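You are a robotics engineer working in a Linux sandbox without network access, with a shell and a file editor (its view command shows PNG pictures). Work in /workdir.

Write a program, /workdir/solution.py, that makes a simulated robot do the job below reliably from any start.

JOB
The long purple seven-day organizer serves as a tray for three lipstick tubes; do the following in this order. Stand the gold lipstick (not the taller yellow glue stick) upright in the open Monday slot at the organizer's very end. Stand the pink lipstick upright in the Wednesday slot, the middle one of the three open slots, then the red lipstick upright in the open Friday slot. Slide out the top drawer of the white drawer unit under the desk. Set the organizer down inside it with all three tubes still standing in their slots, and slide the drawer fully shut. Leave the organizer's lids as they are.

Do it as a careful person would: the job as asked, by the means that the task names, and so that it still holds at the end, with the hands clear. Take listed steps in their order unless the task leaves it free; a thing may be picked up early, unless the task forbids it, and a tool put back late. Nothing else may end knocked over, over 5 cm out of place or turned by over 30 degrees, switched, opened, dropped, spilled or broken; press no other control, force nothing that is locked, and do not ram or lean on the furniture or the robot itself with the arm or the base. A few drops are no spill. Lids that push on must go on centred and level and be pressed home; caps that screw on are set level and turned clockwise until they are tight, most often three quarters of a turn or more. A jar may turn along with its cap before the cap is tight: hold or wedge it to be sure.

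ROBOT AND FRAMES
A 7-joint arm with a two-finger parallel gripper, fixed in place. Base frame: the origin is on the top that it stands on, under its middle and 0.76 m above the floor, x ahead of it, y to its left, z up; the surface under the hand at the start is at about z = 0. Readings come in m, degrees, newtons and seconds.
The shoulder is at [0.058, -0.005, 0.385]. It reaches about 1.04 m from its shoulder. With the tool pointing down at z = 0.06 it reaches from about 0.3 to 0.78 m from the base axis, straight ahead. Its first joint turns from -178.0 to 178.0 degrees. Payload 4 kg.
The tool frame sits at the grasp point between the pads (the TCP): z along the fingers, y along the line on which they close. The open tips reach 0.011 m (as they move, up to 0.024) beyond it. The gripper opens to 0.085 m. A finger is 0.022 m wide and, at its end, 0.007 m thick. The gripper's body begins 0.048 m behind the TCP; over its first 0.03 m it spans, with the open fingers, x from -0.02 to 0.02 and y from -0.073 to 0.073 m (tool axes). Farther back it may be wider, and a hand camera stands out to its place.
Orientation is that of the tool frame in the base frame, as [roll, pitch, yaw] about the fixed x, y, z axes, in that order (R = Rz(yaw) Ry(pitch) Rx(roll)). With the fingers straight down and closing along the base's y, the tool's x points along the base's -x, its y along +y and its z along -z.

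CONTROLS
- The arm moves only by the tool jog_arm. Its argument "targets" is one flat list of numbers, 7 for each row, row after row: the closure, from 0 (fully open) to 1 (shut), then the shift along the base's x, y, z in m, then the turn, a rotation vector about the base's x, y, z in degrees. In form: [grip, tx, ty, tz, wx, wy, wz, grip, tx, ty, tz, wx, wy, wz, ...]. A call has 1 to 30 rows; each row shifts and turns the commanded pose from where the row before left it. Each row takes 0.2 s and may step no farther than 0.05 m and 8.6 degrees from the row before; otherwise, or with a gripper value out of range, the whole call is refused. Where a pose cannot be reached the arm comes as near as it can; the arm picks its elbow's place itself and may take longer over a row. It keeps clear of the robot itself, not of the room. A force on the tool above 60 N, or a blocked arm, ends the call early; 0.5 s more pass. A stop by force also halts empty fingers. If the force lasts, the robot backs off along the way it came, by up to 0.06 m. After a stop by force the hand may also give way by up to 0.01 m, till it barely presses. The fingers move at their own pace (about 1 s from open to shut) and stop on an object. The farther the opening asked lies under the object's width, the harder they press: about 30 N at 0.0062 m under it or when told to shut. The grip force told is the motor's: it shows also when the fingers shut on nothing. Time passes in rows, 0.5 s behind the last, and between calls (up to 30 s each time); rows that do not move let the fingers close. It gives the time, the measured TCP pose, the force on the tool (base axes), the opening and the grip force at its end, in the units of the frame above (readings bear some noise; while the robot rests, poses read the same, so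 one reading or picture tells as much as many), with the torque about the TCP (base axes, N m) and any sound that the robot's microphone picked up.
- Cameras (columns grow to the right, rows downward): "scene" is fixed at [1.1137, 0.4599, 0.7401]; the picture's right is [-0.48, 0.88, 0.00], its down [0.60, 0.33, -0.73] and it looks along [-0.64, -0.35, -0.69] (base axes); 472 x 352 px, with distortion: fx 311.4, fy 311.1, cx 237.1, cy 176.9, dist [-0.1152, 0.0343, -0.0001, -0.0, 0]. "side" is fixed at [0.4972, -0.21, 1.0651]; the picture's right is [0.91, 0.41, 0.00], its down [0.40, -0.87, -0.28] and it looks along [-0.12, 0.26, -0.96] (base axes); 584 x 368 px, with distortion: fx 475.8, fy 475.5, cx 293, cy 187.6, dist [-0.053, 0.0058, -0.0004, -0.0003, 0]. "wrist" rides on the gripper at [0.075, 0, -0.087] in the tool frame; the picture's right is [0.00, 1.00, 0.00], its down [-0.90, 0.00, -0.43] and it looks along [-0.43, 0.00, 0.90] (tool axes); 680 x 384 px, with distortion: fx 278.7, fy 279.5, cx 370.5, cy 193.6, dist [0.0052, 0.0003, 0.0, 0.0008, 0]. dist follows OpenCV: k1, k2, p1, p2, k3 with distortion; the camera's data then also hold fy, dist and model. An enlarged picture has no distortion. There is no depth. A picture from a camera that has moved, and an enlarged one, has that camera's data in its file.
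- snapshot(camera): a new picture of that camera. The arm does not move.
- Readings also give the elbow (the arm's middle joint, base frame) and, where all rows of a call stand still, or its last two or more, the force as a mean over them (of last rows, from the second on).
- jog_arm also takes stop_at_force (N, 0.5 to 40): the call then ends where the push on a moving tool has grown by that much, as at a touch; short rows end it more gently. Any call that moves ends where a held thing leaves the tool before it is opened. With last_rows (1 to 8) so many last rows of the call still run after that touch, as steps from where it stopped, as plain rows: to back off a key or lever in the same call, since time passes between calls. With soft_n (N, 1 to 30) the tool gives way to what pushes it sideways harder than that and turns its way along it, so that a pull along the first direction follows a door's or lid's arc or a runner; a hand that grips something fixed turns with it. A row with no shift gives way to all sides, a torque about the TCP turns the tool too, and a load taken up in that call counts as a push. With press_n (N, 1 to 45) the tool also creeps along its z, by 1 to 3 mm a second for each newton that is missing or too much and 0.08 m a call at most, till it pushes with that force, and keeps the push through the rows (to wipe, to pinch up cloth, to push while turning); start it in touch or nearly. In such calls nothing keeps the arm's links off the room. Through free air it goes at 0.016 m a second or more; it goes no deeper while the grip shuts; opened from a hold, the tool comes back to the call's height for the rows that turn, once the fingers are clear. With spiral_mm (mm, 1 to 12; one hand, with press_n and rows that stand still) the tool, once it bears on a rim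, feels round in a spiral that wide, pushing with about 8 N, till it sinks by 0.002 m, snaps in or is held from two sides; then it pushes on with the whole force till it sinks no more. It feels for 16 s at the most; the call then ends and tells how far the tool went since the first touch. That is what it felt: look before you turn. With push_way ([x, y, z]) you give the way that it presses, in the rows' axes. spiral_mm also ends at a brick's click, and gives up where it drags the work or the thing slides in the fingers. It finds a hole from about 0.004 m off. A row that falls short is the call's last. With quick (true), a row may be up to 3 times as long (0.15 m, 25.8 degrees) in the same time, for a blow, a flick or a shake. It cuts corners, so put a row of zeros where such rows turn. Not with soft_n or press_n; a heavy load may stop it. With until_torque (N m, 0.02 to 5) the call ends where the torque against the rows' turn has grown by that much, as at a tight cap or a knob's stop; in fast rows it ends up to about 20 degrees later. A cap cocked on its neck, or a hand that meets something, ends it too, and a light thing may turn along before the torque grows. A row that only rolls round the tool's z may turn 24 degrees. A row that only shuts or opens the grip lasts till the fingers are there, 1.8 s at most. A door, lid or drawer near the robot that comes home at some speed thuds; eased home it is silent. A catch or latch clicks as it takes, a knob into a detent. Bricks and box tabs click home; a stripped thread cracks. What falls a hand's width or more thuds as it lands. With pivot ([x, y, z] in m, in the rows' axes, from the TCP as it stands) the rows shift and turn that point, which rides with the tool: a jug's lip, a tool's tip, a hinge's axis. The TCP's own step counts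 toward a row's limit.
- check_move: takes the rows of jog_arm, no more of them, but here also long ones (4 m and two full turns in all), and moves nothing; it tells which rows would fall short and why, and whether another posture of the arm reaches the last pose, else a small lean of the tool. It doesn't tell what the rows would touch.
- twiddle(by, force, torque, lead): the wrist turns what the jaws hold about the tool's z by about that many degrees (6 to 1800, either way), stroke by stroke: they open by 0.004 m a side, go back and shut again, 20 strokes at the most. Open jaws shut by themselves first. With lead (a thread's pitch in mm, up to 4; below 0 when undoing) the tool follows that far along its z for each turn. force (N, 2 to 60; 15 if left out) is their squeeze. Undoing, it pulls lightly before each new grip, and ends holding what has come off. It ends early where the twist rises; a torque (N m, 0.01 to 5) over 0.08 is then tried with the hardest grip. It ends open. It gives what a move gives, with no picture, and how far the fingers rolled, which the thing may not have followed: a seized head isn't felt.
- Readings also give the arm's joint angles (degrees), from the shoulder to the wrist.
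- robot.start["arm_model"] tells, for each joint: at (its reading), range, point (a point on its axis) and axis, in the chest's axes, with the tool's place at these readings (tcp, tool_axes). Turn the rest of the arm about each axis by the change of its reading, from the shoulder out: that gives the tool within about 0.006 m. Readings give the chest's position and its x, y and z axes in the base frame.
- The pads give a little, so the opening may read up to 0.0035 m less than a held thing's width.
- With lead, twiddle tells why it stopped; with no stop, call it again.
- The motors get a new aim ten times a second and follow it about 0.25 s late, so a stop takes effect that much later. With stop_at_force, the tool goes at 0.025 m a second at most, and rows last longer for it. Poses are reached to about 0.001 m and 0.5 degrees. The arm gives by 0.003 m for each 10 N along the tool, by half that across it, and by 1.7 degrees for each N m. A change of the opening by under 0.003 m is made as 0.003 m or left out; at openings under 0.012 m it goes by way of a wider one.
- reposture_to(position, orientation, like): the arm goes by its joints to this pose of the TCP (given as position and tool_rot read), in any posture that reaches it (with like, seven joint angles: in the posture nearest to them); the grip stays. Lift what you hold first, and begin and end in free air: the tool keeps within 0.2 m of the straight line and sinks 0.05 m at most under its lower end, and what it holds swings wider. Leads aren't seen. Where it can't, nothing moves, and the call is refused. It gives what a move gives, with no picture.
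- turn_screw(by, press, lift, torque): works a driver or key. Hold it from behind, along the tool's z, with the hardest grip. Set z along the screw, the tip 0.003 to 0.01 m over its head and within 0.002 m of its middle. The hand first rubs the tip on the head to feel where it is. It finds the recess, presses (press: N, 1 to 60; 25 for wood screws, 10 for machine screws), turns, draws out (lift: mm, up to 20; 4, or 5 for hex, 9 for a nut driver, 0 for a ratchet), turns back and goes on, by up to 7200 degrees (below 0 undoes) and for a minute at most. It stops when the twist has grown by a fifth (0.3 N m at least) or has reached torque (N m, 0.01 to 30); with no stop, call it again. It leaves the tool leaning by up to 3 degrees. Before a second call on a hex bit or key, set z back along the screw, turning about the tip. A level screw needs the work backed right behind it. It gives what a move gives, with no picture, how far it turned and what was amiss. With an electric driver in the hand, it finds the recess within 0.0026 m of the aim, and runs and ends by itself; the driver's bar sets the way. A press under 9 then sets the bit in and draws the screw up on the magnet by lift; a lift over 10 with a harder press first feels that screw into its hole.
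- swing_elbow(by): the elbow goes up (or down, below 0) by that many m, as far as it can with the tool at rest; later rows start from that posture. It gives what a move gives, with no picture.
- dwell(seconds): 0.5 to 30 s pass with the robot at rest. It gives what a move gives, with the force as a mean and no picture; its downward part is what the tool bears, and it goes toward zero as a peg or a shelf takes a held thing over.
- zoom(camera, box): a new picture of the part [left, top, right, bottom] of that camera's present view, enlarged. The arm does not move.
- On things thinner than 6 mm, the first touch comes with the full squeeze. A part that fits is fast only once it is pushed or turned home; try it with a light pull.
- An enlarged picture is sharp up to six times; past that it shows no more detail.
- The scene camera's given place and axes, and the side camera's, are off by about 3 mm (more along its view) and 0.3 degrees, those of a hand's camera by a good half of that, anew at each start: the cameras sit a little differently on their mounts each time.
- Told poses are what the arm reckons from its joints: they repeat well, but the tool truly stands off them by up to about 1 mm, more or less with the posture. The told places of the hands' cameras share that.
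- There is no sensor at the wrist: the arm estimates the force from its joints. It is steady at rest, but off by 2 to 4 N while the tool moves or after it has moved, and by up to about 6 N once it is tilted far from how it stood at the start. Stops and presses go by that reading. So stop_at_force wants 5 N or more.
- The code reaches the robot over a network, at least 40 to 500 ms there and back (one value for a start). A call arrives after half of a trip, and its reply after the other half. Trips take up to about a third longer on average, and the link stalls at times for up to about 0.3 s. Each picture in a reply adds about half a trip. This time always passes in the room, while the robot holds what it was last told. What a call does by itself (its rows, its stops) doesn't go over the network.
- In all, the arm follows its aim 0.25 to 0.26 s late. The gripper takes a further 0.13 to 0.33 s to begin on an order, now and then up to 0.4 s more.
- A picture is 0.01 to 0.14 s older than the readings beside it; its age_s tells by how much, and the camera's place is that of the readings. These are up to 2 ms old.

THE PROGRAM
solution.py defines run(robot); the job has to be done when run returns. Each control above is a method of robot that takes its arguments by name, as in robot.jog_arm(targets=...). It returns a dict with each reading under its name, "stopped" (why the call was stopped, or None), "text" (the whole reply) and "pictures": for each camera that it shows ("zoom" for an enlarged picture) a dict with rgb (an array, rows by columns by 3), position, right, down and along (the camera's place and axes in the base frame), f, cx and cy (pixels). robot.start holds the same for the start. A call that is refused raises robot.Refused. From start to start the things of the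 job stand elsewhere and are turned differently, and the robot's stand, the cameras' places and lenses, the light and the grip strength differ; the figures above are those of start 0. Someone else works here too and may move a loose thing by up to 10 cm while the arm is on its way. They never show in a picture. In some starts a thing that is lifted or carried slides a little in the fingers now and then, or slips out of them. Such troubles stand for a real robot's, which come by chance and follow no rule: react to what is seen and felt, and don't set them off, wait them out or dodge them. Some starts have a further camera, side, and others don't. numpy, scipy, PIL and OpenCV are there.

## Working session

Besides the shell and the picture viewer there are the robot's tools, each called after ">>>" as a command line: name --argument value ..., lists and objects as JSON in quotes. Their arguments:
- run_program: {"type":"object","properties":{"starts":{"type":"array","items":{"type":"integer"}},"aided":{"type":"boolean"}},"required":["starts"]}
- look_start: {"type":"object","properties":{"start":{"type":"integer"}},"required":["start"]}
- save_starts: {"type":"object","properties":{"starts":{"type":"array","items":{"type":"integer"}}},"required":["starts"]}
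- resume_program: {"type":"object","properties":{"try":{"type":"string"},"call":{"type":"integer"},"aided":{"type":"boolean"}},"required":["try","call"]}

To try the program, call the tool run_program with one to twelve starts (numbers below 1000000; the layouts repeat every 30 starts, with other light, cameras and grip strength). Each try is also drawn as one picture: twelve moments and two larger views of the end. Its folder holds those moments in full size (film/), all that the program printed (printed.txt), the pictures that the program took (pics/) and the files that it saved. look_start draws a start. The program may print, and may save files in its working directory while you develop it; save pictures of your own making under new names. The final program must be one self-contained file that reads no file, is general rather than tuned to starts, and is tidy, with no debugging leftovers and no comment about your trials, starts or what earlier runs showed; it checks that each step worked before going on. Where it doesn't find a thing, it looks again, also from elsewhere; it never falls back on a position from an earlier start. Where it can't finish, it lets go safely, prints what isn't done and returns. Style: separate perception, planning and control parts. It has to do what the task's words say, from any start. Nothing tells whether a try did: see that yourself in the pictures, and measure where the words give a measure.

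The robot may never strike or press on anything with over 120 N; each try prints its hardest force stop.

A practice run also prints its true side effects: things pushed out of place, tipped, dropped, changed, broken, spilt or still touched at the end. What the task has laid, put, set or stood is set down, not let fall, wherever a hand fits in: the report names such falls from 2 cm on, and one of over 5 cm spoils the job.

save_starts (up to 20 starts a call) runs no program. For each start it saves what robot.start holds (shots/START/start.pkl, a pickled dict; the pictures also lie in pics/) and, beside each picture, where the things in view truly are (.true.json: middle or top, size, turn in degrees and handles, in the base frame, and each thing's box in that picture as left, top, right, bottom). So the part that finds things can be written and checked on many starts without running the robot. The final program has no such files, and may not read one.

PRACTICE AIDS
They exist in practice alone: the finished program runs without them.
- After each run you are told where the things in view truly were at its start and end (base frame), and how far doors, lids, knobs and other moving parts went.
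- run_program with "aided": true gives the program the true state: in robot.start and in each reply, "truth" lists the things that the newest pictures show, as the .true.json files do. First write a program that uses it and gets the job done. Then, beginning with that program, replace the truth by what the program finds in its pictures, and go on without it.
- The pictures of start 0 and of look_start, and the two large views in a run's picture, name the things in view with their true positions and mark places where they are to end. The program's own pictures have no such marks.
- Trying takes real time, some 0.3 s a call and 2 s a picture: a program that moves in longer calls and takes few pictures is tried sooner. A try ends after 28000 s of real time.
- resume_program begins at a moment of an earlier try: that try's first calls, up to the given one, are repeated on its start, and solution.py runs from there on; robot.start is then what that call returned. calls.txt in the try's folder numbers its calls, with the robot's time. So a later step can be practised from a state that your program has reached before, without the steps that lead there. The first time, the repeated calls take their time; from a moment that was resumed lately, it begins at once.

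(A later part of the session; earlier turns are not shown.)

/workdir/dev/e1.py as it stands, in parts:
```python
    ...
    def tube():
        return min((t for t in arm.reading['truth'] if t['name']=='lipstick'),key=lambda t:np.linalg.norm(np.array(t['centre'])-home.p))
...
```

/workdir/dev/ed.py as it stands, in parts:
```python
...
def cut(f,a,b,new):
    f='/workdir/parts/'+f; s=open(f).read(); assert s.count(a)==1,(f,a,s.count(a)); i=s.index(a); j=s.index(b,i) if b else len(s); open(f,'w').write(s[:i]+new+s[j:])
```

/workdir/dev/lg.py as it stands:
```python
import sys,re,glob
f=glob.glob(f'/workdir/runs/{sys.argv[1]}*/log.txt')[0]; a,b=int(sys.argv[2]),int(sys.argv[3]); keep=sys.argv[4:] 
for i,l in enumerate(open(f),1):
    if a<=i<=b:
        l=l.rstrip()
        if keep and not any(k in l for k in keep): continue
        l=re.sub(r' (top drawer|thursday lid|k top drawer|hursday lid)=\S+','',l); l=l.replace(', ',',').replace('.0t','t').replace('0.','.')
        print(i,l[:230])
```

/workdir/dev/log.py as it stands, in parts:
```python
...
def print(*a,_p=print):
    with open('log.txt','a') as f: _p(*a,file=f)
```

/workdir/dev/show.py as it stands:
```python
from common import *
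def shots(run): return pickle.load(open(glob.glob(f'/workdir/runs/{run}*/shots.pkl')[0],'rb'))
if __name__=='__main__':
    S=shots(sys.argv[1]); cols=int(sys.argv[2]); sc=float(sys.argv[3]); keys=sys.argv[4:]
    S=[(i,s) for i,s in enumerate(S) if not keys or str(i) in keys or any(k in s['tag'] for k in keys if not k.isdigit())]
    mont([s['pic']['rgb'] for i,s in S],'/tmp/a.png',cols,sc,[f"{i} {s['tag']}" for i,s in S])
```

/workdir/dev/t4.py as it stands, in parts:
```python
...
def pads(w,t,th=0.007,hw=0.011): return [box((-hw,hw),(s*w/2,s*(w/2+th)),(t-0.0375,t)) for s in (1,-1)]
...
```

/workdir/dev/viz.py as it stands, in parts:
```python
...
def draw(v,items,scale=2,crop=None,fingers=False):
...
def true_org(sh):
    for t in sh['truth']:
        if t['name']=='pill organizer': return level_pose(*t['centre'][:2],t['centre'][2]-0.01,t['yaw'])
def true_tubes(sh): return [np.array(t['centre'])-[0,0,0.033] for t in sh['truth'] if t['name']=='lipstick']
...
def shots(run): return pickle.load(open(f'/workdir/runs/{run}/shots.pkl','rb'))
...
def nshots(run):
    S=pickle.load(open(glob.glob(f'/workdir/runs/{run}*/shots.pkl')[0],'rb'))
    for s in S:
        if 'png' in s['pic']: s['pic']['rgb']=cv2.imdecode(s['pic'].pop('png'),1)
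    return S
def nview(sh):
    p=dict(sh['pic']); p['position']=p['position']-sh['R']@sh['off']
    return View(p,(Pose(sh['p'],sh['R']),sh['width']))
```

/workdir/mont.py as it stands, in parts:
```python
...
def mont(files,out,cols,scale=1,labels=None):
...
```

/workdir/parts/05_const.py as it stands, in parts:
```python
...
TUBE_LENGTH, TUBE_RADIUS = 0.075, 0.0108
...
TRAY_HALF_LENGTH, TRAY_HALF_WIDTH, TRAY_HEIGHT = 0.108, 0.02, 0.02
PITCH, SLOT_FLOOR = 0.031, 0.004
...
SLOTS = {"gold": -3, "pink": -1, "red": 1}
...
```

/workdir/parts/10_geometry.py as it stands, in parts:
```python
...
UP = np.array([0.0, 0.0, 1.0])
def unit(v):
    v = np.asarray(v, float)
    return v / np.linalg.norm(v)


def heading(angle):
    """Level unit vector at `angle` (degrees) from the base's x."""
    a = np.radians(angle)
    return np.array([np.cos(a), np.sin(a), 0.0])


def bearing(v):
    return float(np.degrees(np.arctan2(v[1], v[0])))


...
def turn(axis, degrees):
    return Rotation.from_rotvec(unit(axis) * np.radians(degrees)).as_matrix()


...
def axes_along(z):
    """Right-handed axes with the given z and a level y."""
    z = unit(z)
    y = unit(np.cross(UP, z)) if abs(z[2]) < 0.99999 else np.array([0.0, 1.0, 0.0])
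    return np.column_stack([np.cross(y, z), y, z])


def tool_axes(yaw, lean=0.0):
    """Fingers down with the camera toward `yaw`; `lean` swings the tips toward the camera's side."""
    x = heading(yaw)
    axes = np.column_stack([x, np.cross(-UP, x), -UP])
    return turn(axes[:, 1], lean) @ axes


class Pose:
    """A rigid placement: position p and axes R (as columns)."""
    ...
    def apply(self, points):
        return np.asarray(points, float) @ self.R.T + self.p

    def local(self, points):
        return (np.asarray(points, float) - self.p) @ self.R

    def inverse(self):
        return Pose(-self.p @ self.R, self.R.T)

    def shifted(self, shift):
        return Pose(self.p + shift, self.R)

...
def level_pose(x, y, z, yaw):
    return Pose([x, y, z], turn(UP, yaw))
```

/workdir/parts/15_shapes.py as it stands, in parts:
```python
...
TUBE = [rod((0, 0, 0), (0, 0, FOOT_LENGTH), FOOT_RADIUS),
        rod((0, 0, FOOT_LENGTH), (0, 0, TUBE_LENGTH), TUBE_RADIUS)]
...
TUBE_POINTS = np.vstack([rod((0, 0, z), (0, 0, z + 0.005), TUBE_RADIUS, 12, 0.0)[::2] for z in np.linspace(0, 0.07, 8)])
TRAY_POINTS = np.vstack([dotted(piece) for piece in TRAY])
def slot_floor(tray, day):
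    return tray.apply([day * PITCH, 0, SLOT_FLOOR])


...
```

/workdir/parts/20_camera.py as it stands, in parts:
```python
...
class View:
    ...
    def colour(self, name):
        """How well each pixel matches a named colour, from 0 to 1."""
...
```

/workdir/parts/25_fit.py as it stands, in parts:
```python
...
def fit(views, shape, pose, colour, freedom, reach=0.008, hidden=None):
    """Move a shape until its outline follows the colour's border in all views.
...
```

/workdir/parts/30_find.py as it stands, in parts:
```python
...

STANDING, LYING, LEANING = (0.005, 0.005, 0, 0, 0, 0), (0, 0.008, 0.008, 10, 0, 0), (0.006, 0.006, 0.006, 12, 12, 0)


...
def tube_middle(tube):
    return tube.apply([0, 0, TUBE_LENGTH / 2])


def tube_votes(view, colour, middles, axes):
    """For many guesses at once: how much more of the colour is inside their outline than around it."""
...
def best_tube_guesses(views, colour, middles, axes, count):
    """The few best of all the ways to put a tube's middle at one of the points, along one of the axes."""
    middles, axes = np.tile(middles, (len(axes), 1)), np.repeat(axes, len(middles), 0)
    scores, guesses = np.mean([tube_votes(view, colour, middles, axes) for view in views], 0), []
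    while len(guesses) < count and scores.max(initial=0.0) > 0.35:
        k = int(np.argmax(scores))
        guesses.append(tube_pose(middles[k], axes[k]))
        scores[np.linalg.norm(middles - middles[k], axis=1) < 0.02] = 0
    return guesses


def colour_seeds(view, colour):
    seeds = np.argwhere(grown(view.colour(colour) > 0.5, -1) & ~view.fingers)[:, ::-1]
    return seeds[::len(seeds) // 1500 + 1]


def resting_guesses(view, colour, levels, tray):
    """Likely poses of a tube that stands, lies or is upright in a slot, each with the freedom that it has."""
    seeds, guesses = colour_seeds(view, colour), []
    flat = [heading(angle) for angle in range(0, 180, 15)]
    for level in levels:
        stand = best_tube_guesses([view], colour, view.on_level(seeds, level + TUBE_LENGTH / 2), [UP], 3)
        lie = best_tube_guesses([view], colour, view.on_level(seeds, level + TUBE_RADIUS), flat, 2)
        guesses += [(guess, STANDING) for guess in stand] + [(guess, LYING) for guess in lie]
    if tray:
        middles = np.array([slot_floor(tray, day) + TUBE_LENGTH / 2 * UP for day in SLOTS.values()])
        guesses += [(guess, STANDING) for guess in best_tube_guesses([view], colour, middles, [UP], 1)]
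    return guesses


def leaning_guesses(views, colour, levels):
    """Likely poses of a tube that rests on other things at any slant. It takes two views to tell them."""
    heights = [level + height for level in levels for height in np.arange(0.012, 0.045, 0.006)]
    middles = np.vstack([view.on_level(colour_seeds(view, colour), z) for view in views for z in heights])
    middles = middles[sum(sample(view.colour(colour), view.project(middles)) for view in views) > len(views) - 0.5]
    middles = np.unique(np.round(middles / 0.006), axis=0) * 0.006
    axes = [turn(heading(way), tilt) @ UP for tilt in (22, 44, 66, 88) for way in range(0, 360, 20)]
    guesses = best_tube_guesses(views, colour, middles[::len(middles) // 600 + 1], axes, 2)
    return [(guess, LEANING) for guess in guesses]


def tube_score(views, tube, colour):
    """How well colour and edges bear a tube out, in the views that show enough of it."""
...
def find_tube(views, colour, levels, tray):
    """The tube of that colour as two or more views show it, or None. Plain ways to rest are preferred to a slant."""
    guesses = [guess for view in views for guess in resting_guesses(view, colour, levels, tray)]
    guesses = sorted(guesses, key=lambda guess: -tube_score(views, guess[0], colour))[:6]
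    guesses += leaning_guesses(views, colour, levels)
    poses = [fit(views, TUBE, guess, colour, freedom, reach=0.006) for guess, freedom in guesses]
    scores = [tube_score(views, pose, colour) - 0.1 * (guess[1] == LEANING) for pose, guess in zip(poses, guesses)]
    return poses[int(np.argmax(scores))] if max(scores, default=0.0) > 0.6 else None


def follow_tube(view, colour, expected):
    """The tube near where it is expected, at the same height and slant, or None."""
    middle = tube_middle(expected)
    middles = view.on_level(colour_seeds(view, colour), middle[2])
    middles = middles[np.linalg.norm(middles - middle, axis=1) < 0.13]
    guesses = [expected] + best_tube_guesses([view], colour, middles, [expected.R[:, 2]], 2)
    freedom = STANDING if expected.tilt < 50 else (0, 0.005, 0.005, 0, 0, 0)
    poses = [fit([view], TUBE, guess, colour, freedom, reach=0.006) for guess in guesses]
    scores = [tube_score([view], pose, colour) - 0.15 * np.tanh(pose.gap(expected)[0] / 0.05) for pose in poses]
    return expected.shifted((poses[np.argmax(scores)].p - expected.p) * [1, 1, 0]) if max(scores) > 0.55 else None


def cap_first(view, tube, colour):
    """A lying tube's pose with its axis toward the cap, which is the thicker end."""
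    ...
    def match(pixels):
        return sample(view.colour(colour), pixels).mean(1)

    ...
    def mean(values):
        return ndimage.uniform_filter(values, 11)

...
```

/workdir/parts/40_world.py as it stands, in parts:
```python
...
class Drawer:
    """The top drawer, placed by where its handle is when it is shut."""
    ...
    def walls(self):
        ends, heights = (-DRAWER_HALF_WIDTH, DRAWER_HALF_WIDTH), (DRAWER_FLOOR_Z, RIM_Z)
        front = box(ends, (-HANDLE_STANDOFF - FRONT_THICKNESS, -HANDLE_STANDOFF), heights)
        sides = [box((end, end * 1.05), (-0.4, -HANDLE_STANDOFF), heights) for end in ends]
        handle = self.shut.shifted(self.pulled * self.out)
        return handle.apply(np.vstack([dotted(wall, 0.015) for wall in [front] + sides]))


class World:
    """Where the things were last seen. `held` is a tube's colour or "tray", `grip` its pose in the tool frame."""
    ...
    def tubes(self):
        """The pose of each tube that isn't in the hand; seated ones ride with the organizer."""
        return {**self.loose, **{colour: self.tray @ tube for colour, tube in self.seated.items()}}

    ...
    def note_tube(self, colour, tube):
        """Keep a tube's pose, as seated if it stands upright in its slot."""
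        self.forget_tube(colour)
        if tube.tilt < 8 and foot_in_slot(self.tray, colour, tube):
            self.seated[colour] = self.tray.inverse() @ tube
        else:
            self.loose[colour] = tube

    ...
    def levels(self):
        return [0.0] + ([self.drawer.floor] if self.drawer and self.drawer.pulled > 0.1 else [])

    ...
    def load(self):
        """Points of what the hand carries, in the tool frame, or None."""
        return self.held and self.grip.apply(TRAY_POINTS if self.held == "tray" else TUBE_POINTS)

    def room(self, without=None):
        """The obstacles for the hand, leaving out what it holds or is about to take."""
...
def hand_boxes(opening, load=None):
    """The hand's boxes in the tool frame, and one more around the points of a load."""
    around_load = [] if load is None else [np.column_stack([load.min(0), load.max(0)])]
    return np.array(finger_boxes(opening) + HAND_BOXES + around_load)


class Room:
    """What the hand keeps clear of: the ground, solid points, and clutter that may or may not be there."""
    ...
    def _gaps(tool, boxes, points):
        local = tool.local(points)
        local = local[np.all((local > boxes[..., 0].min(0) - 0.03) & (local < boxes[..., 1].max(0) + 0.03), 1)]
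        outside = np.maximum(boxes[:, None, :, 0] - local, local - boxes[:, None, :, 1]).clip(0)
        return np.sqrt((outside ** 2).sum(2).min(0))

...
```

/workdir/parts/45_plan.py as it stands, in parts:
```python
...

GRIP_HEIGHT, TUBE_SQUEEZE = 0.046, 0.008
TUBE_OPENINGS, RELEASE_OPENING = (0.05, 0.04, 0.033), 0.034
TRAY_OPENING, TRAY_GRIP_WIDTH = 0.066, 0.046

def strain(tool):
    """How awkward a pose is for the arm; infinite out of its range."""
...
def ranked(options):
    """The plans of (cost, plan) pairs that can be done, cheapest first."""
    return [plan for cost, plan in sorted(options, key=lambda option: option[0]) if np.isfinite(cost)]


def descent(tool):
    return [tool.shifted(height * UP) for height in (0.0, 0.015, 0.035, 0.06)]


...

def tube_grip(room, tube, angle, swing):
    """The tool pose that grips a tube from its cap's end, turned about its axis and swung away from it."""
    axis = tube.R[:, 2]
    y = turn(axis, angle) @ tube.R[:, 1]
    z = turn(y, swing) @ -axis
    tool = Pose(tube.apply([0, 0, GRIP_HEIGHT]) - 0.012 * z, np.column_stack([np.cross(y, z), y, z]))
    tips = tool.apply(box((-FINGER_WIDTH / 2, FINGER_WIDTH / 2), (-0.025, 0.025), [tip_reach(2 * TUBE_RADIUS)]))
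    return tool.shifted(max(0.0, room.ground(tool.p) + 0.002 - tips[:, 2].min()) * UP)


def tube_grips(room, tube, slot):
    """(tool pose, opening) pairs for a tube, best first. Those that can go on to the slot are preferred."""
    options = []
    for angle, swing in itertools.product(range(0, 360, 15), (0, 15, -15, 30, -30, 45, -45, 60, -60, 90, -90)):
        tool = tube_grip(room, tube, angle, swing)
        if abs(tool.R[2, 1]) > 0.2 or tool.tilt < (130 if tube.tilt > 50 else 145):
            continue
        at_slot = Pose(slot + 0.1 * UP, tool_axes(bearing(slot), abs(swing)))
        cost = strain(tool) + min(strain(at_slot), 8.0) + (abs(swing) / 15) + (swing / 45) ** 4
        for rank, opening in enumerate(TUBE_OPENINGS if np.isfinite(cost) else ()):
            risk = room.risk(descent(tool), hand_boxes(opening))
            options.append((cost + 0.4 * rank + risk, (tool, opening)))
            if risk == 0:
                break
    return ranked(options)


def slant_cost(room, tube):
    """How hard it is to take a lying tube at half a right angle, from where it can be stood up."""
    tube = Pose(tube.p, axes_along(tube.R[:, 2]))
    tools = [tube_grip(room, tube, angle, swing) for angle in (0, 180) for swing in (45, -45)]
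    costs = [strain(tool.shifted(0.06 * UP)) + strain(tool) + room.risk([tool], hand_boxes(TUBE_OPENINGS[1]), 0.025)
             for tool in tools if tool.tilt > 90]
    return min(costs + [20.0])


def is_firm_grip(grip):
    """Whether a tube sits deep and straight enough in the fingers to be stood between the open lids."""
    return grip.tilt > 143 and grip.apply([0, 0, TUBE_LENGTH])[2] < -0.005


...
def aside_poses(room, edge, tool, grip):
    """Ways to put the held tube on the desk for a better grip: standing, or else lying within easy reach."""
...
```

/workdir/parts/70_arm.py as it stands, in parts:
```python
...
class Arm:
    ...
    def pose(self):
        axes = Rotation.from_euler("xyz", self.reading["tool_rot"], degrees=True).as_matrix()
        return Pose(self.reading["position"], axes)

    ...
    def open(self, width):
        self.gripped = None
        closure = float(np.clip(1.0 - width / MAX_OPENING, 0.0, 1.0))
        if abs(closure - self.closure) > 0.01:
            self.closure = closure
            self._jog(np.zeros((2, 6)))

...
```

```bash
cd /workdir/dev && for r in 025_start6 025_start11 025_start12; do echo $r; python3 lg.py $r 1 2000 find_tube cap_first '##' follow_tube | awk '!s[substr($0,index($0," "))]++' | tail -n +4 | head -22 | cut -c1-110; done; python3 - <<'E'
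from viz import *
ims=[];lab=[]
for r in ('025_start6','025_start11','025_start12'):
    S=nshots(r)
    for i,s in [(i,s) for i,s in enumerate(S) if s['tag'].startswith('inspect_tube')][:4]:
        ims.append(s['pic']['rgb']); lab.append(f'{r[-2:]} {i}')
        print(r,i,[(t['centre'],t['yaw'],t['tilt']) for t in s['truth'] if t['name']=='lipstick'])
mont(ims,'/tmp/a.png',6,0.55,lab)
E
```

```text
025_start6
31     follow_tube ['gold'] ([489.9,-5.4,-.0] y.0 t.0) .1s
66     follow_tube ['pink'] ([649.7,-6.3,-.0] y.0 t.0) .1s
79 ## FAULT (('hover_over_slot','pink',1),'drop',90,25)
80 ## Trouble: the fingers have lost what they held
98     find_tube ['gold'] ([752.0,147.3,-2.1] y-9.7 t16.3) .9s
112     find_tube ['gold'] ([759.1,127.2,-.0] y.0 t.0) .8s
113     find_tube ['pink'] ([737.9,44.9,1.8] y.0 t9.0) .6s
114     find_tube ['red'] ([469.5,39.8,-.0] y.0 t.0) .6s
123     find_tube ['pink'] ([736.0,49.4,3.8] y9.0 t81.7) 1.3s
124     cap_first ['pink'] ([735.9,49.5,3.6] y89.6 t81.0) .0s
129     follow_tube ['pink'] ([735.7,49.1,3.6] y89.6 t81.0) .1s
169 ## Trouble: there is no clear way to the pink tube
186     find_tube ['gold'] ([748.6,145.3,-4.9] y1.0 t19.1) .8s
191     follow_tube ['gold'] ([747.1,144.7,-5.3] y1.0 t19.2) .1s
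195 ## Trouble: the fingers closed to .011 m instead of .022 m
218     find_tube ['gold'] ([767.6,14.2,1.8] y.0 t9.0) .7s
219     find_tube ['pink'] ([617.6,57.4,-.0] y.0 t.0) .7s
220     find_tube ['red'] ([469.7,39.8,-.0] y.0 t.0) .4s
229     find_tube ['gold'] ([77.4,137.1,1.0] y-11.6 t39.7) 1.1s
230 ## Trouble: there is no clear way to the gold tube
295 ## Not done: standing the gold tube in its slot,standing the pink tube in its slot,standing the red tube i
296 ## UNUSED [(('>open_drawer','tray',1),'stop')]
025_start11
31     follow_tube ['gold'] ([438.7,-5.6,-.0] y.0 t.0) .1s
66     follow_tube ['pink'] ([598.7,-6.0,-.0] y.0 t.0) .1s
102     follow_tube ['red'] ([418.4,39.6,-.0] y.0 t.0) .1s
112 ## FAULT (('travel<hover_over_slot','red',3),'drop',180,15)
113 ## Trouble: the fingers have lost what they held
132     find_tube ['pink'] ([608.0,34.0,13.2] y-11.1 t54.2) 1.0s
133     cap_first ['pink'] ([608.0,34.1,13.2] y-108.8 t54.3) .0s
147     find_tube ['pink'] ([607.5,33.1,12.1] y-11.2 t54.4) 1.0s
148     find_tube ['red'] ([612.8,38.7,-.0] y.0 t.0) .8s
157     find_tube ['pink'] ([608.2,34.1,14.3] y-11.2 t54.4) 1.0s
158     cap_first ['pink'] ([608.4,34.3,14.6] y-108.9 t54.8) .0s
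166     find_tube ['red'] ([602.6,4.0,35.9] y13.9 t93.2) 1.0s
167     cap_first ['red'] ([673.1,14.7,31.2] y16.2 t86.1) .0s
172     follow_tube ['pink'] ([608.0,34.3,14.6] y-108.9 t54.8) .1s
204 ## Trouble: there is no clear way to the red tube
305 ## Not done: standing the red tube in its slot,putting the organizer in the drawer,shutting the drawer on 
306 ## UNUSED [(('>open_drawer','tray',1),'stop')]
025_start12
31     follow_tube ['gold'] ([39.2,-5.0,-.0] y.0 t.0) .1s
66     follow_tube ['pink'] ([55.1,-6.4,-.0] y.0 t.0) .1s
102     follow_tube ['red'] ([37.4,39.9,-.0] y.0 t.0) .1s
210 ## FAULT (('travel<set_tray_down','tray',1),'drop')
211 ## Trouble: the fingers have lost what they held
250     find_tube ['gold'] ([475.8,261.4,-196.6] y11.0 t38.3) 1.0s
258     find_tube ['pink'] ([529.9,264.0,-195.6] y3.1 t42.0) 1.3s
260 ## Trouble: there is no clear way to the gold tube
388 ## Not done: standing the gold tube in its slot,standing the pink tube in its slot,shutting the drawer on 
025_start6 17 [([0.767, 0.132, 0.037], 139.0, 31), ([0.736, 0.082, 0.034], -161.0, 80), ([0.47, 0.04, 0.033], 0.0, 0)]
025_start6 19 [([0.767, 0.132, 0.037], 139.0, 31), ([0.736, 0.082, 0.034], -161.0, 80), ([0.47, 0.04, 0.033], 0.0, 0)]
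025_start6 24 [([0.767, 0.132, 0.037], 139.0, 31), ([0.736, 0.082, 0.034], -161.0, 80), ([0.47, 0.04, 0.033], 0.0, 0)]
025_start6 26 [([0.767, 0.132, 0.037], 139.0, 31), ([0.736, 0.082, 0.034], -161.0, 80), ([0.47, 0.04, 0.033], 0.0, 0)]
025_start11 23 [([0.546, 0.042, 0.037], 77.0, 0), ([0.6, 0.009, 0.031], 93.0, 54), ([0.643, 0.027, 0.034], 71.0, 89)]
025_start11 25 [([0.546, 0.042, 0.037], 77.0, 0), ([0.6, 0.009, 0.031], 93.0, 54), ([0.643, 0.027, 0.034], 71.0, 89)]
025_start11 30 [([0.546, 0.042, 0.037], 77.0, 0), ([0.6, 0.009, 0.031], 93.0, 54), ([0.643, 0.027, 0.034], 71.0, 89)]
025_start11 32 [([0.546, 0.042, 0.037], 77.0, 0), ([0.6, 0.009, 0.031], 93.0, 54), ([0.643, 0.027, 0.034], 71.0, 89)]
025_start12 41 [([0.468, 0.281, -0.171], 27.0, 39), ([0.548, 0.276, -0.172], 93.0, 42), ([0.597, 0.268, -0.169], 87.0, 0)]
025_start12 43 [([0.468, 0.281, -0.171], 27.0, 39), ([0.548, 0.276, -0.172], 93.0, 42), ([0.597, 0.268, -0.169], 87.0, 0)]
025_start12 45 [([0.468, 0.281, -0.171], 27.0, 39), ([0.548, 0.276, -0.172], 93.0, 42), ([0.597, 0.268, -0.169], 87.0, 0)]
025_start12 47 [([0.468, 0.281, -0.171], 27.0, 39), ([0.548, 0.276, -0.172], 93.0, 42)]
```

View /tmp/a.png

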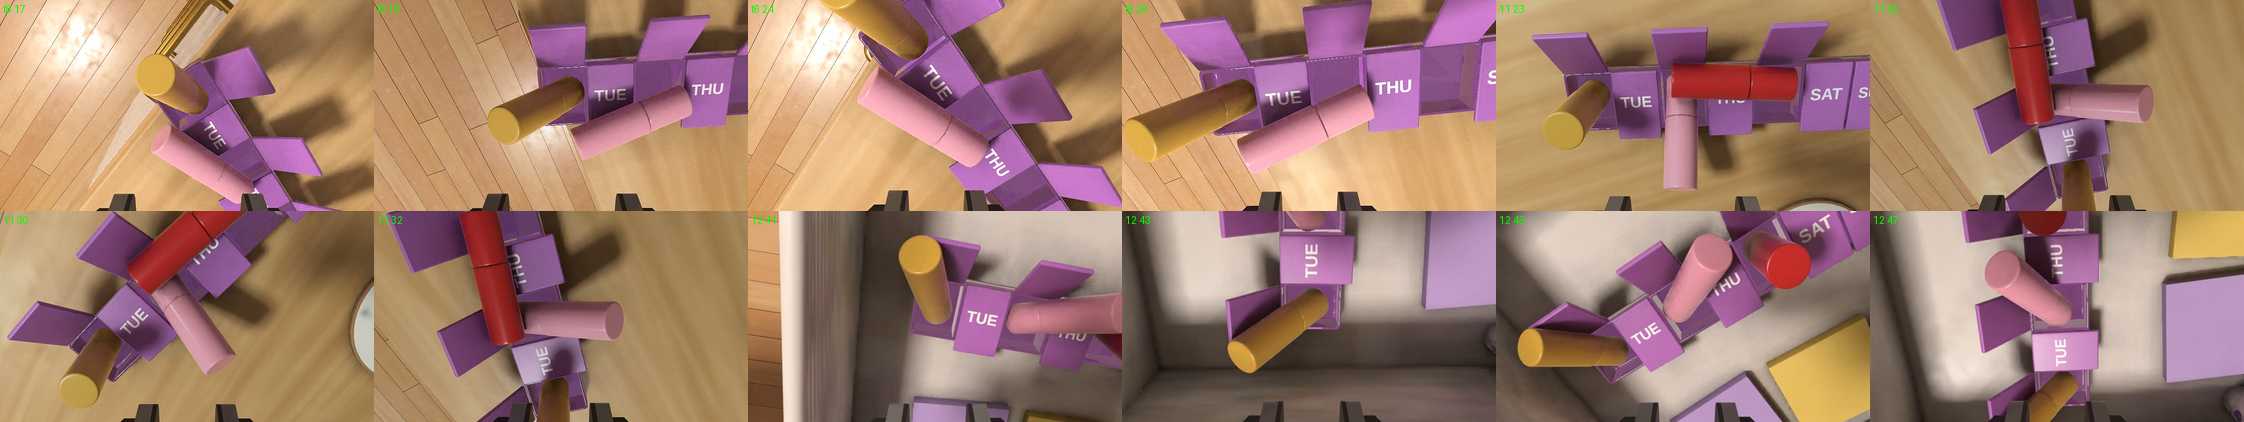

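```bash
cd /workdir/dev && grep -n "find_tray" ../runs/025_start6/log.txt | sed -n '11,16p' | cut -c1-80; cat > t21.py <<'E'
from viz import *
S=nshots('025_start6'); V=[nview(S[i]) for i in (17,19)]
tray=level_pose(.7355,.0335,0,-108)
print([(t['name'],t['centre']) for t in S[17]['truth'] if 'lipstick' in t['name'] or t['name']=='pill organizer'])
G=[g for v in V for g in resting_guesses(v,'gold',[0.0],tray)]+leaning_guesses(V,'gold',[0.0])
def d(p): return f"mid{(tube_middle(p)*1e3).round(0)} ax{p.R[:,2].round(2)} s{tube_score(V,p,'gold'):.2f}"
for g,f in G: print(d(g),'->',d(fit(V,TUBE,g,'gold',f,reach=0.006)))
T={t['name']:np.array(t['centre']) for t in S[17]['truth'] if 'lipstick' in t['name'] and t['centre'][1]>0.12}
ax=unit(T['lipstick cap']-T['lipstick']); tr=Pose(T['lipstick']-0.033*ax,axes_along(ax)); print('true',d(tr),'->',d(fit(V,TUBE,tr,'gold',LEANING,reach=0.006)))
est=find_tube(V,'gold',[0.0],tray)
ims=[draw(v,[(TUBE,tr,(0,255,0)),(TUBE,est,(255,0,0))],1) for v in V]+[np.repeat((v.colour('gold')*255).astype(np.uint8)[...,None],3,2) for v in V]
mont(ims,'/tmp/a.png',4,0.6)
E
python3 t21.py
```

```text
111:    find_tray  ([734.9, 32.8, -0.1] y-107.2 t0.0) 0.3s
177:    find_tray  ([735.2, 32.9, -0.2] y-107.6 t0.0) 0.3s
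204:    find_tray  ([743.4, 50.2, -0.2] y-110.3 t0.0) 0.3s
217:    find_tray  ([743.4, 50.0, -0.3] y-110.0 t0.0) 0.2s
238:    find_tray  ([743.5, 50.2, 0.0] y-110.3 t0.0) 0.3s
247:    find_tray  ([743.5, 50.1, 0.1] y-110.2 t0.0) 0.3s
[('lipstick', [0.767, 0.132, 0.037]), ('lipstick', [0.736, 0.082, 0.034]), ('lipstick', [0.47, 0.04, 0.033]), ('pill organizer', [0.735, 0.033, 0.01]), ('lipstick cap', [0.77, 0.141, 0.053]), ('lipstick cap', [0.736, 0.101, 0.038])]
mid[766. 149.  38.] ax[0. 0. 1.] s0.38 -> mid[766. 149.  38.] ax[0. 0. 1.] s0.38
mid[809. 154.  38.] ax[0. 0. 1.] s0.15 -> mid[811. 151.  38.] ax[0. 0. 1.] s0.17
mid[789. 158.  38.] ax[0. 0. 1.] s0.11 -> mid[789. 162.  38.] ax[0. 0. 1.] s0.08
mid[777. 149.  11.] ax[0.97 0.26 0.  ] s0.23 -> mid[782. 151.  11.] ax[0.96 0.27 0.  ] s0.26
mid[753. 141.  11.] ax[0.87 0.5  0.  ] s0.19 -> mid[755. 142.  11.] ax[0.83 0.56 0.  ] s0.23
mid[759. 158.  38.] ax[0. 0. 1.] s0.13 -> mid[760. 158.  38.] ax[0. 0. 1.] s0.14
mid[757. 144.  11.] ax[0. 1. 0.] s0.37 -> mid[761. 146.  11.] ax[-0.04  1.    0.  ] s0.35
mid[757. 170.  11.] ax[0.26 0.97 0.  ] s0.19 -> mid[760. 173.  11.] ax[0.2  0.98 0.  ] s0.20
mid[762. 150.  42.] ax[ 0.37 -0.07  0.93] s0.50 -> mid[762. 149.  34.] ax[0.28 0.04 0.96] s0.71
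mid[756. 150.  18.] ax[ 0.37 -0.07  0.93] s0.39 -> mid[762. 149.  34.] ax[0.28 0.04 0.96] s0.71
true mid[768. 134.  41.] ax[0.16 0.48 0.86] s0.71 -> mid[768. 134.  42.] ax[0.16 0.48 0.86] s0.73
```

View /tmp/a.png

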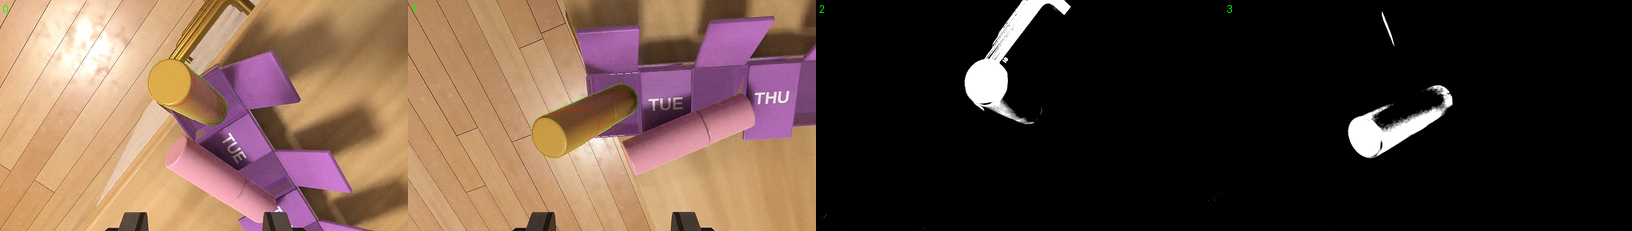

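```bash
cd /workdir && cat dev/ed.py; python3 - <<'E'
def sub(f,a,b):
    s=open(f).read(); assert s.count(a)==1,(f,a,s.count(a)); open(f,'w').write(s.replace(a,b))
F='parts/30_find.py'
sub(F,'''STANDING, LYING, LEANING = (0.005, 0.005, 0, 0, 0, 0), (0, 0.008, 0.008, 10, 0, 0), (0.006, 0.006, 0.006, 12, 12, 0)
''','''# The ways in which a tube may rest: the freedom that it has then, and how unlikely that way is.
STANDING, LYING = ((0.005, 0.005, 0, 0, 0, 0), 0.0), ((0, 0.008, 0.008, 10, 0, 0), 0.0)
SLUMPED, LEANING = ((0.004, 0.004, 0.003, 8, 8, 0), 0.05), ((0.006, 0.006, 0.006, 12, 12, 0), 0.1)
''')
sub(F,'''    """The few best of all the ways to put a tube's middle at one of the points, along one of the axes."""
    middles, axes = np.tile(middles, (len(axes), 1)), np.repeat(axes, len(middles), 0)
    scores, guesses = np.mean([tube_votes(view, colour, middles, axes) for view in views], 0), []
    while len(guesses) < count and scores.max(initial=0.0) > 0.35:''','''    """The few best of many tube poses, given as arrays of middles and axes that broadcast together."""
    middles, axes = (array.reshape(-1, 3) for array in np.broadcast_arrays(middles, axes))
    scores, guesses = np.mean([tube_votes(view, colour, middles, axes) for view in views], 0), []
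    while len(guesses) < count and scores.max(initial=0.0) > 0.3:''')
sub(F,'''each with the freedom that it has."""
    seeds, guesses = colour_seeds(view, colour), []
    flat = [heading(angle) for angle in range(0, 180, 15)]''','''each with its way to rest."""
    seeds, guesses = colour_seeds(view, colour), []
    flat = [[heading(angle)] for angle in range(0, 180, 15)]''')
sub(F,'level + TUBE_LENGTH / 2), [UP], 3)','level + TUBE_LENGTH / 2), UP, 3)')
sub(F,'colour, middles, [UP], 1)]','colour, middles, UP, 1)]')
sub(F,'def leaning_guesses(views, colour, levels):','def leaning_guesses(views, colour, levels, tray):')
sub(F,'''    axes = [turn(heading(way), tilt) @ UP for tilt in (22, 44, 66, 88) for way in range(0, 360, 20)]
    guesses = best_tube_guesses(views, colour, middles[::len(middles) // 600 + 1], axes, 2)
    return [(guess, LEANING) for guess in guesses]
''','''    axes = np.array([[turn(heading(way), tilt) @ UP] for tilt in (22, 44, 66, 88) for way in range(0, 360, 20)])
    middles = middles[::len(middles) // 600 + 1]
    guesses = [(guess, LEANING) for guess in best_tube_guesses(views, colour, middles, axes, 2)]
    if tray:
        axes = np.array([[turn(heading(way), tilt) @ UP] for tilt in range(20, 60, 6) for way in range(0, 360, 10)])
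        feet = np.array([slot_floor(tray, day) for day in SLOTS.values()]) + (axes - UP) * [-0.01, -0.01, -0.025]
        middles = feet + axes * TUBE_LENGTH / 2
        guesses += [(guess, SLUMPED) for guess in best_tube_guesses(views, colour, middles, axes, 1)]
    return guesses
''')
sub(F,'''    guesses += leaning_guesses(views, colour, levels)
    poses = [fit(views, TUBE, guess, colour, freedom, reach=0.006) for guess, freedom in guesses]
    scores = [tube_score(views, pose, colour) - 0.1 * (guess[1] == LEANING) for pose, guess in zip(poses, guesses)]
''','''    guesses += leaning_guesses(views, colour, levels, tray)
    poses = [fit(views, TUBE, guess, colour, freedom, reach=0.006) for guess, (freedom, _) in guesses]
    scores = [tube_score(views, pose, colour) - odds for pose, (_, (_, odds)) in zip(poses, guesses)]
''')
sub(F,'middles, [expected.R[:, 2]], 2)','middles, expected.R[:, 2], 2)')
sub(F,'freedom = STANDING if expected.tilt < 50 else (0, 0.005, 0.005, 0, 0, 0)','freedom = (0.005, 0.005, 0, 0, 0, 0) if expected.tilt < 50 else (0, 0.005, 0.005, 0, 0, 0)')
E
cd dev; cat > t22.py <<'E'
from viz import *
import re,time
# every inspect_tube pair in aided runs against the truth
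for run in '018_start0 018_start1 018_start2 018_start4 019_start0 019_start3 019_start4 019_start5 019_start10 023_start8 025_start2 025_start6 025_start11 025_start12'.split():
    S=pickle.load(open(f'/workdir/runs/{run}/shots.pkl','rb')); L=open(f'/workdir/runs/{run}/log.txt').read().split('\n')
    pics=[];tray=None;n=0
    for l in L:
        m=re.match(r' +PIC (\d+)',l)
        if m: pics.append(int(m.group(1)))
        m=re.search(r'find_tray +\(\[(.*?)\] y(\S+)',l)
        if m: tray=level_pose(*(np.array(eval(m.group(1)))*1e-3),float(m.group(2)))
        m=re.search(r"find_tube \['(\w+)'\] (.*) \S+s$",l)
        if m and S[pics[-1]]['tag'].startswith('inspect_tube') and n<5:
            n+=1; ks=[k for k in pics[-4:] if S[k]['tag'].startswith('inspect_tube')][-2:]
            for k in ks:
                if 'png' in S[k]['pic']: S[k]['pic']['rgb']=cv2.imdecode(S[k]['pic'].pop('png'),1)
            V=[nview(S[k]) for k in ks]; c=m.group(1); t0=time.time()
            t=find_tube(V,c,[0.0]+([-0.206] if V[0].pose.p[2]<0.15 else []),tray)
            if t is None: print(run,ks,c,'None | was',m.group(2)); continue
            T=[x for k in ks for x in S[k]['truth'] if x['name']=='lipstick']
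            x=min(T,key=lambda x:np.linalg.norm(x['centre']-tube_middle(t))) if T else None
            print(run,ks,c,f'tilt {t.tilt:.0f} s{tube_score(V,t,c):.2f}',x and f"true {x['tilt']} off {1e3*min(np.linalg.norm(x['centre']-t.apply([0,0,h])) for h in (0.033,0.042)):.0f}",'| was',m.group(2)[-7:],f'{time.time()-t0:.1f}s')
E
python3 t22.py
```

```text
def sub(f,a,b):
    f='/workdir/parts/'+f; s=open(f).read(); assert s.count(a)==1,(f,a[:70],s.count(a)); open(f,'w').write(s.replace(a,b))
def cut(f,a,b,new):
    f='/workdir/parts/'+f; s=open(f).read(); assert s.count(a)==1,(f,a,s.count(a)); i=s.index(a); j=s.index(b,i) if b else len(s); open(f,'w').write(s[:i]+new+s[j:])
018_start0 [11, 13] gold tilt 90 s0.84 true 90 off 2 | was  t90.0) 1.1s
018_start0 [19, 21] gold tilt 90 s0.95 true 90 off 1 | was  t90.0) 1.1s
018_start0 [27, 29] gold tilt 90 s0.81 true 90 off 3 | was  t90.0) 1.1s
018_start0 [35, 37] gold tilt 90 s0.81 true 90 off 2 | was  t90.0) 1.1s
018_start0 [43, 45] gold tilt 90 s0.83 true 90 off 2 | was  t90.0) 1.0s
018_start1 [18, 20] pink tilt 90 s0.94 true 90 off 0 | was  t90.0) 0.9s
018_start1 [28, 30] pink tilt 90 s0.92 true 90 off 1 | was  t90.0) 0.9s
018_start2 [25, 27] red tilt 90 s0.96 true 90 off 1 | was  t90.0) 1.0s
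018_start2 [44, 46] red tilt 90 s0.94 true 90 off 1 | was  t90.0) 0.9s
018_start4 [25, 27] gold tilt 31 s0.81 true 30 off 1 | was  t30.5) 0.9s
018_start4 [31, 33] gold tilt 30 s0.83 true 30 off 1 | was  t30.7) 0.9s
018_start4 [38, 40] gold tilt 31 s0.81 true 30 off 1 | was  t30.5) 0.9s
018_start4 [44, 46] gold tilt 31 s0.83 true 30 off 1 | was  t30.7) 0.9s
018_start4 [53, 55] gold tilt 31 s0.81 true 30 off 1 | was  t30.6) 0.9s
019_start0 [11, 13] gold tilt 90 s0.84 true 90 off 3 | was  t90.0) 1.0s
019_start3 [41, 43] gold tilt 39 s0.87 true 39 off 1 | was  t39.2) 1.0s
023_start8 [4, 6] gold None | was None
025_start6 [17, 19] gold tilt 31 s0.73 true 31 off 1 | was  t16.3) 0.9s
025_start6 [24, 26] pink tilt 78 s0.96 true 80 off 2 | was  t81.7) 1.2s
025_start6 [33, 35] gold tilt 30 s0.69 true 30 off 1 | was  t19.1) 0.9s
025_start6 [42, 44] gold tilt 40 s0.92 true 40 off 1 | was  t39.7) 1.2s
025_start11 [23, 25] pink tilt 54 s0.83 true 54 off 2 | was  t54.2) 1.1s
025_start11 [30, 32] pink tilt 55 s0.80 true 54 off 3 | was  t54.4) 1.1s
025_start11 [34, 36] red tilt 93 s0.97 true 89 off 1 | was  t93.2) 1.1s
025_start12 [41, 43] gold tilt 38 s0.82 true 39 off 1 | was  t38.3) 1.0s
025_start12 [45, 47] pink tilt 42 s0.94 true 42 off 1 | was  t42.0) 1.1s
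```

```bash
cd /workdir/dev && python3 - <<'E'
from ed import *
sub('30_find.py','''        feet = np.array([slot_floor(tray, day) for day in SLOTS.values()]) + (axes - UP) * [-0.01, -0.01, -0.025]
        middles = feet + axes * TUBE_LENGTH / 2
        guesses += [(guess, SLUMPED) for guess in best_tube_guesses(views, colour, middles, axes, 1)]
''','''        mouths = tray.apply([[day * PITCH, 0, TRAY_HEIGHT] for day in SLOTS.values()])
        guesses += [(guess, SLUMPED) for guess in best_tube_guesses(views, colour, mouths + 0.023 * axes, axes, 1)]
''')
sub('45_plan.py','''GRIP_HEIGHT, TUBE_SQUEEZE = 0.046, 0.008
TUBE_OPENINGS, RELEASE_OPENING = (0.05, 0.04, 0.033), 0.034
''','''# Where to grip a tube, best first: how far from its foot, and how far out on the pads.
GRIP_PLACES = [(height, out) for out in (0.012, 0.018) for height in (0.046, 0.056, 0.037, 0.064, 0.028)]
TUBE_OPENINGS, RELEASE_OPENING, TUBE_SQUEEZE = (0.05, 0.04, 0.033, 0.029), 0.034, 0.008
''')
sub('45_plan.py','def tube_grip(room, tube, angle, swing):','def tube_grip(room, tube, angle, swing, place=GRIP_PLACES[0]):')
sub('45_plan.py','tube.apply([0, 0, GRIP_HEIGHT]) - 0.012 * z','tube.apply([0, 0, place[0]]) - place[1] * z')
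cut('45_plan.py','def tube_grips(room, tube, slot):','def slant_cost','''def tube_grips(room, tube, slot):
    """(tool pose, opening) pairs for a tube, best first. Those that can go on to the slot are preferred."""
    swings = (0, 15, -15, 30, -30, 45, -45, 60, -60, 75, -75, 90, -90)
    options = []
    for choice, place in enumerate(GRIP_PLACES):
        if min([cost for cost, _ in options], default=np.inf) < 3 + choice:
            break
        for angle, swing in itertools.product(range(0, 360, 15), swings):
            tool = tube_grip(room, tube, angle, swing, place)
            skew = abs(tool.R[2, 1])
            if skew > 0.4 or tool.tilt < (130 if tube.tilt > 50 else 145):
                continue
            at_slot = Pose(slot + 0.1 * UP, tool_axes(bearing(slot), abs(swing)))
            cost = strain(tool) + min(strain(at_slot), 8.0) + abs(swing) / 15 + (swing / 45) ** 4
            cost += 30 * max(0.0, skew - 0.15) + (3 + 0.5 * choice) * (choice > 0)
            for rank, opening in enumerate(TUBE_OPENINGS if np.isfinite(cost) else ()):
                risk = room.risk(descent(tool), hand_boxes(opening))
                options.append((cost + 0.4 * rank + risk, (tool, opening)))
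                if risk == 0:
                    break
    return ranked(options)


''')
E
cat > t23.py <<'E'
from viz import *
import re,time
def state(run,upto):
    S=pickle.load(open(f'/workdir/runs/{run}/shots.pkl','rb')); L=open(f'/workdir/runs/{run}/log.txt').read().split('\n')[:upto]
    w=World(); pics=[]; w.edge=level_pose(.6,.155,0,0)
    for l in L:
        m=re.match(r' +PIC (\d+)',l)
        if m: pics.append(int(m.group(1)))
        m=re.search(r'find_tray +\(\[(.*?)\] y(\S+)',l)
        if m: w.tray=level_pose(*(np.array(eval(m.group(1)))*1e-3),float(m.group(2)))
        m=re.search(r'find_top_handle +\(\[(.*?)\] y(\S+)',l)
        if m: w.drawer=Drawer(level_pose(*(np.array(eval(m.group(1)))*1e-3),float(m.group(2)))); w.drawer.pulled=.3
        m=re.search(r"(find_tube|tube_in_slot) \['(\w+)'\] \(\[(.*?)\]",l)
        if m:
            c=m.group(2)
            if m.group(1)=='find_tube' and S[pics[-1]]['tag'].startswith('inspect_tube'):
                ks=[k for k in pics[-4:] if S[k]['tag'].startswith('inspect_tube')][-2:]
                for k in ks:
                    if 'png' in S[k]['pic']: S[k]['pic']['rgb']=cv2.imdecode(S[k]['pic'].pop('png'),1)
                V=[nview(S[k]) for k in ks]; t=find_tube(V,c,w.levels(),w.tray); t=fit(V,TUBE,t,c,(0.003,0.003,0.003,5,5,0),reach=0.003)
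                w.note_tube(c,cap_first(V[-1],t,c) if t.tilt>50 else t)
            elif m.group(1)=='tube_in_slot' or c not in w.loose: w.note_tube(c,Pose(np.array(eval(m.group(3)))*1e-3))
    return w
if __name__=='__main__':
  for run,upto in (('025_start6',125),('025_start6',230),('025_start11',168),('025_start11',203),('025_start12',259),('018_start4',150)):
    w=state(run,upto); print(run,upto,'seated',list(w.seated))
    for c,t in w.loose.items():
        t0=time.time(); G=tube_grips(w.room(c),t,slot_floor(w.tray,SLOTS[c])); o=f'  {c} tilt {t.tilt:.0f} n={len(G)} {time.time()-t0:.1f}s'
        if G:
            tool,op=G[0]; g=tool.inverse()@t
            o+=f" op {op} tooltilt {180-tool.tilt:.0f} skew {tool.R[2,1]:.2f} swing {180-g.tilt:.0f} tcp-in-tube {(t.local(tool.apply([0,0,.012]))*1e3).round()} firm {is_firm_grip(g)} risk {w.room(c).risk(descent(tool),hand_boxes(op)):.1f}"
            w.held,w.grip=c,g; keep=w.loose; w.loose={k:v for k,v in keep.items() if k!=c}
            A=aside_poses(w.room(),w.edge,tool.shifted(.04*UP),g); o+=f' aside {len(A)} stand {sum((a@g).tilt<10 for a in A)}'
            w.held=None; w.loose=keep
        print(o)
E
python3 t23.py
```

```text
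025_start6 125 seated []
  red tilt 0 n=97 0.1s op 0.05 tooltilt 0 skew 0.00 swing 0 tcp-in-tube [ 0.  0. 46.] firm True risk 0.0 aside 10 stand 10
  gold tilt 31 n=146 0.5s op 0.029 tooltilt 4 skew 0.07 swing 30 tcp-in-tube [-0. -0. 46.] firm True risk 1.7 aside 10 stand 10
  pink tilt 81 n=262 1.3s op 0.05 tooltilt 25 skew 0.26 swing 60 tcp-in-tube [ 0.  0. 46.] firm False risk 0.3 aside 10 stand 10
025_start6 230 seated []
  red tilt 0 n=97 0.1s op 0.05 tooltilt 0 skew 0.00 swing 0 tcp-in-tube [ 0.  0. 46.] firm True risk 0.0 aside 10 stand 10
  pink tilt 81 n=214 0.9s op 0.05 tooltilt 38 skew 0.26 swing 45 tcp-in-tube [ 0.  0. 46.] firm False risk 0.5 aside 10 stand 10
  gold tilt 40 n=27 0.6s op 0.05 tooltilt 9 skew 0.11 swing 45 tcp-in-tube [-0. -0. 28.] firm False risk 4.8 aside 10 stand 10
025_start11 168 seated ['gold']
  pink tilt 55 n=76 0.4s op 0.05 tooltilt 40 skew 0.00 swing 15 tcp-in-tube [-0.  0. 46.] firm True risk 1.8 aside 10 stand 10
  red tilt 86 n=9 1.1s op 0.05 tooltilt 11 skew 0.00 swing 75 tcp-in-tube [-6.  0. 39.] firm False risk 4.1 aside 10 stand 0
025_start11 203 seated ['gold', 'pink']
  red tilt 86 n=4 1.0s op 0.033 tooltilt 4 skew 0.00 swing 90 tcp-in-tube [-6. -0. 37.] firm False risk 4.1 aside 10 stand 0
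025_start12 259 seated ['red']
  gold tilt 38 n=0 2.6s
  pink tilt 42 n=0 1.4s
018_start4 150 seated ['gold']
  pink tilt 0 n=152 0.4s op 0.05 tooltilt 0 skew 0.00 swing 0 tcp-in-tube [ 0.  0. 46.] firm True risk 0.0 aside 10 stand 10
  red tilt 0 n=94 0.1s op 0.05 tooltilt 0 skew 0.00 swing 0 tcp-in-tube [ 0.  0. 46.] firm True risk 0.0 aside 10 stand 10
```

```bash
cd /workdir/dev && cat > t24.py <<'E'
from t23 import *
w=state('025_start12',259); print(w.tray.p,w.drawer.shut.p,w.drawer.floor)
for c,t in w.loose.items():
    room=w.room(c); print(c,t.p.round(3),t.R[:,2].round(2)); R=[]
    parts={'tray':w.tray.apply(TRAY_POINTS),'wall':w.drawer.walls(),**{k:v.apply(TUBE_POINTS) for k,v in w.tubes().items() if k!=c}}
    for place in GRIP_PLACES:
      for angle,swing in itertools.product(range(0,360,15),(0,15,-15,30,-30,45,-45,60,-60,75,-75)):
        tool=tube_grip(room,t,angle,swing,place)
        if abs(tool.R[2,1])>0.6 or tool.tilt<125 or not np.isfinite(strain(tool)): continue
        B=hand_boxes(0.033); g={k:min(Room._gaps(x,B,P).min(initial=.03) for x in descent(tool)) for k,P in parts.items()}
        R.append((round(min(g.values())*1e3,1),place,angle,swing,round(180-tool.tilt),round(tool.R[2,1],2),{k:round(v*1e3) for k,v in g.items()}))
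    print(len(R)); [print('  ',r) for r in sorted(R,key=lambda r:-r[0])[:6]]
E
python3 t24.py | sed 's/np.float64//g'
```

```text
[ 0.5671  0.2633 -0.2055] [ 0.6651  0.1435 -0.1376] -0.2056
gold [ 0.476  0.261 -0.197] [-0.22  0.58  0.78]
1086
   ((0.0), (0.046, 0.012), 0, 0, 38, (0.07), {'tray': 0, 'wall': 0, 'pink': 30, 'red': 30})
   ((0.0), (0.046, 0.012), 0, 15, 53, (0.07), {'tray': 0, 'wall': 0, 'pink': 30, 'red': 30})
   ((0.0), (0.046, 0.012), 0, -15, 23, (0.07), {'tray': 0, 'wall': 0, 'pink': 30, 'red': 30})
   ((0.0), (0.046, 0.012), 0, -30, 9, (0.07), {'tray': 0, 'wall': 0, 'pink': 30, 'red': 30})
   ((0.0), (0.046, 0.012), 0, -45, 8, (0.07), {'tray': 0, 'wall': 0, 'pink': 30, 'red': 30})
   ((0.0), (0.046, 0.012), 0, -60, 22, (0.07), {'tray': 0, 'wall': 0, 'pink': 27, 'red': 30})
pink [ 0.53   0.264 -0.195] [0.56 0.37 0.74]
310
   ((2.4), (0.046, 0.018), 210, 75, 44, (-0.39), {'tray': 2, 'wall': 30, 'gold': 30, 'red': 3})
   ((0.3), (0.056, 0.018), 195, 75, 37, (-0.23), {'tray': 0, 'wall': 30, 'gold': 30, 'red': 3})
   ((0.0), (0.046, 0.012), 30, -30, 23, (0.39), {'tray': 0, 'wall': 30, 'gold': 30, 'red': 0})
   ((0.0), (0.046, 0.012), 45, -45, 34, (0.51), {'tray': 0, 'wall': 30, 'gold': 30, 'red': 0})
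   ((0.0), (0.046, 0.012), 120, 45, 37, (0.55), {'tray': 0, 'wall': 0, 'gold': 30, 'red': 23})
   ((0.0), (0.046, 0.012), 120, 60, 45, (0.55), {'tray': 0, 'wall': 0, 'gold': 30, 'red': 21})
```

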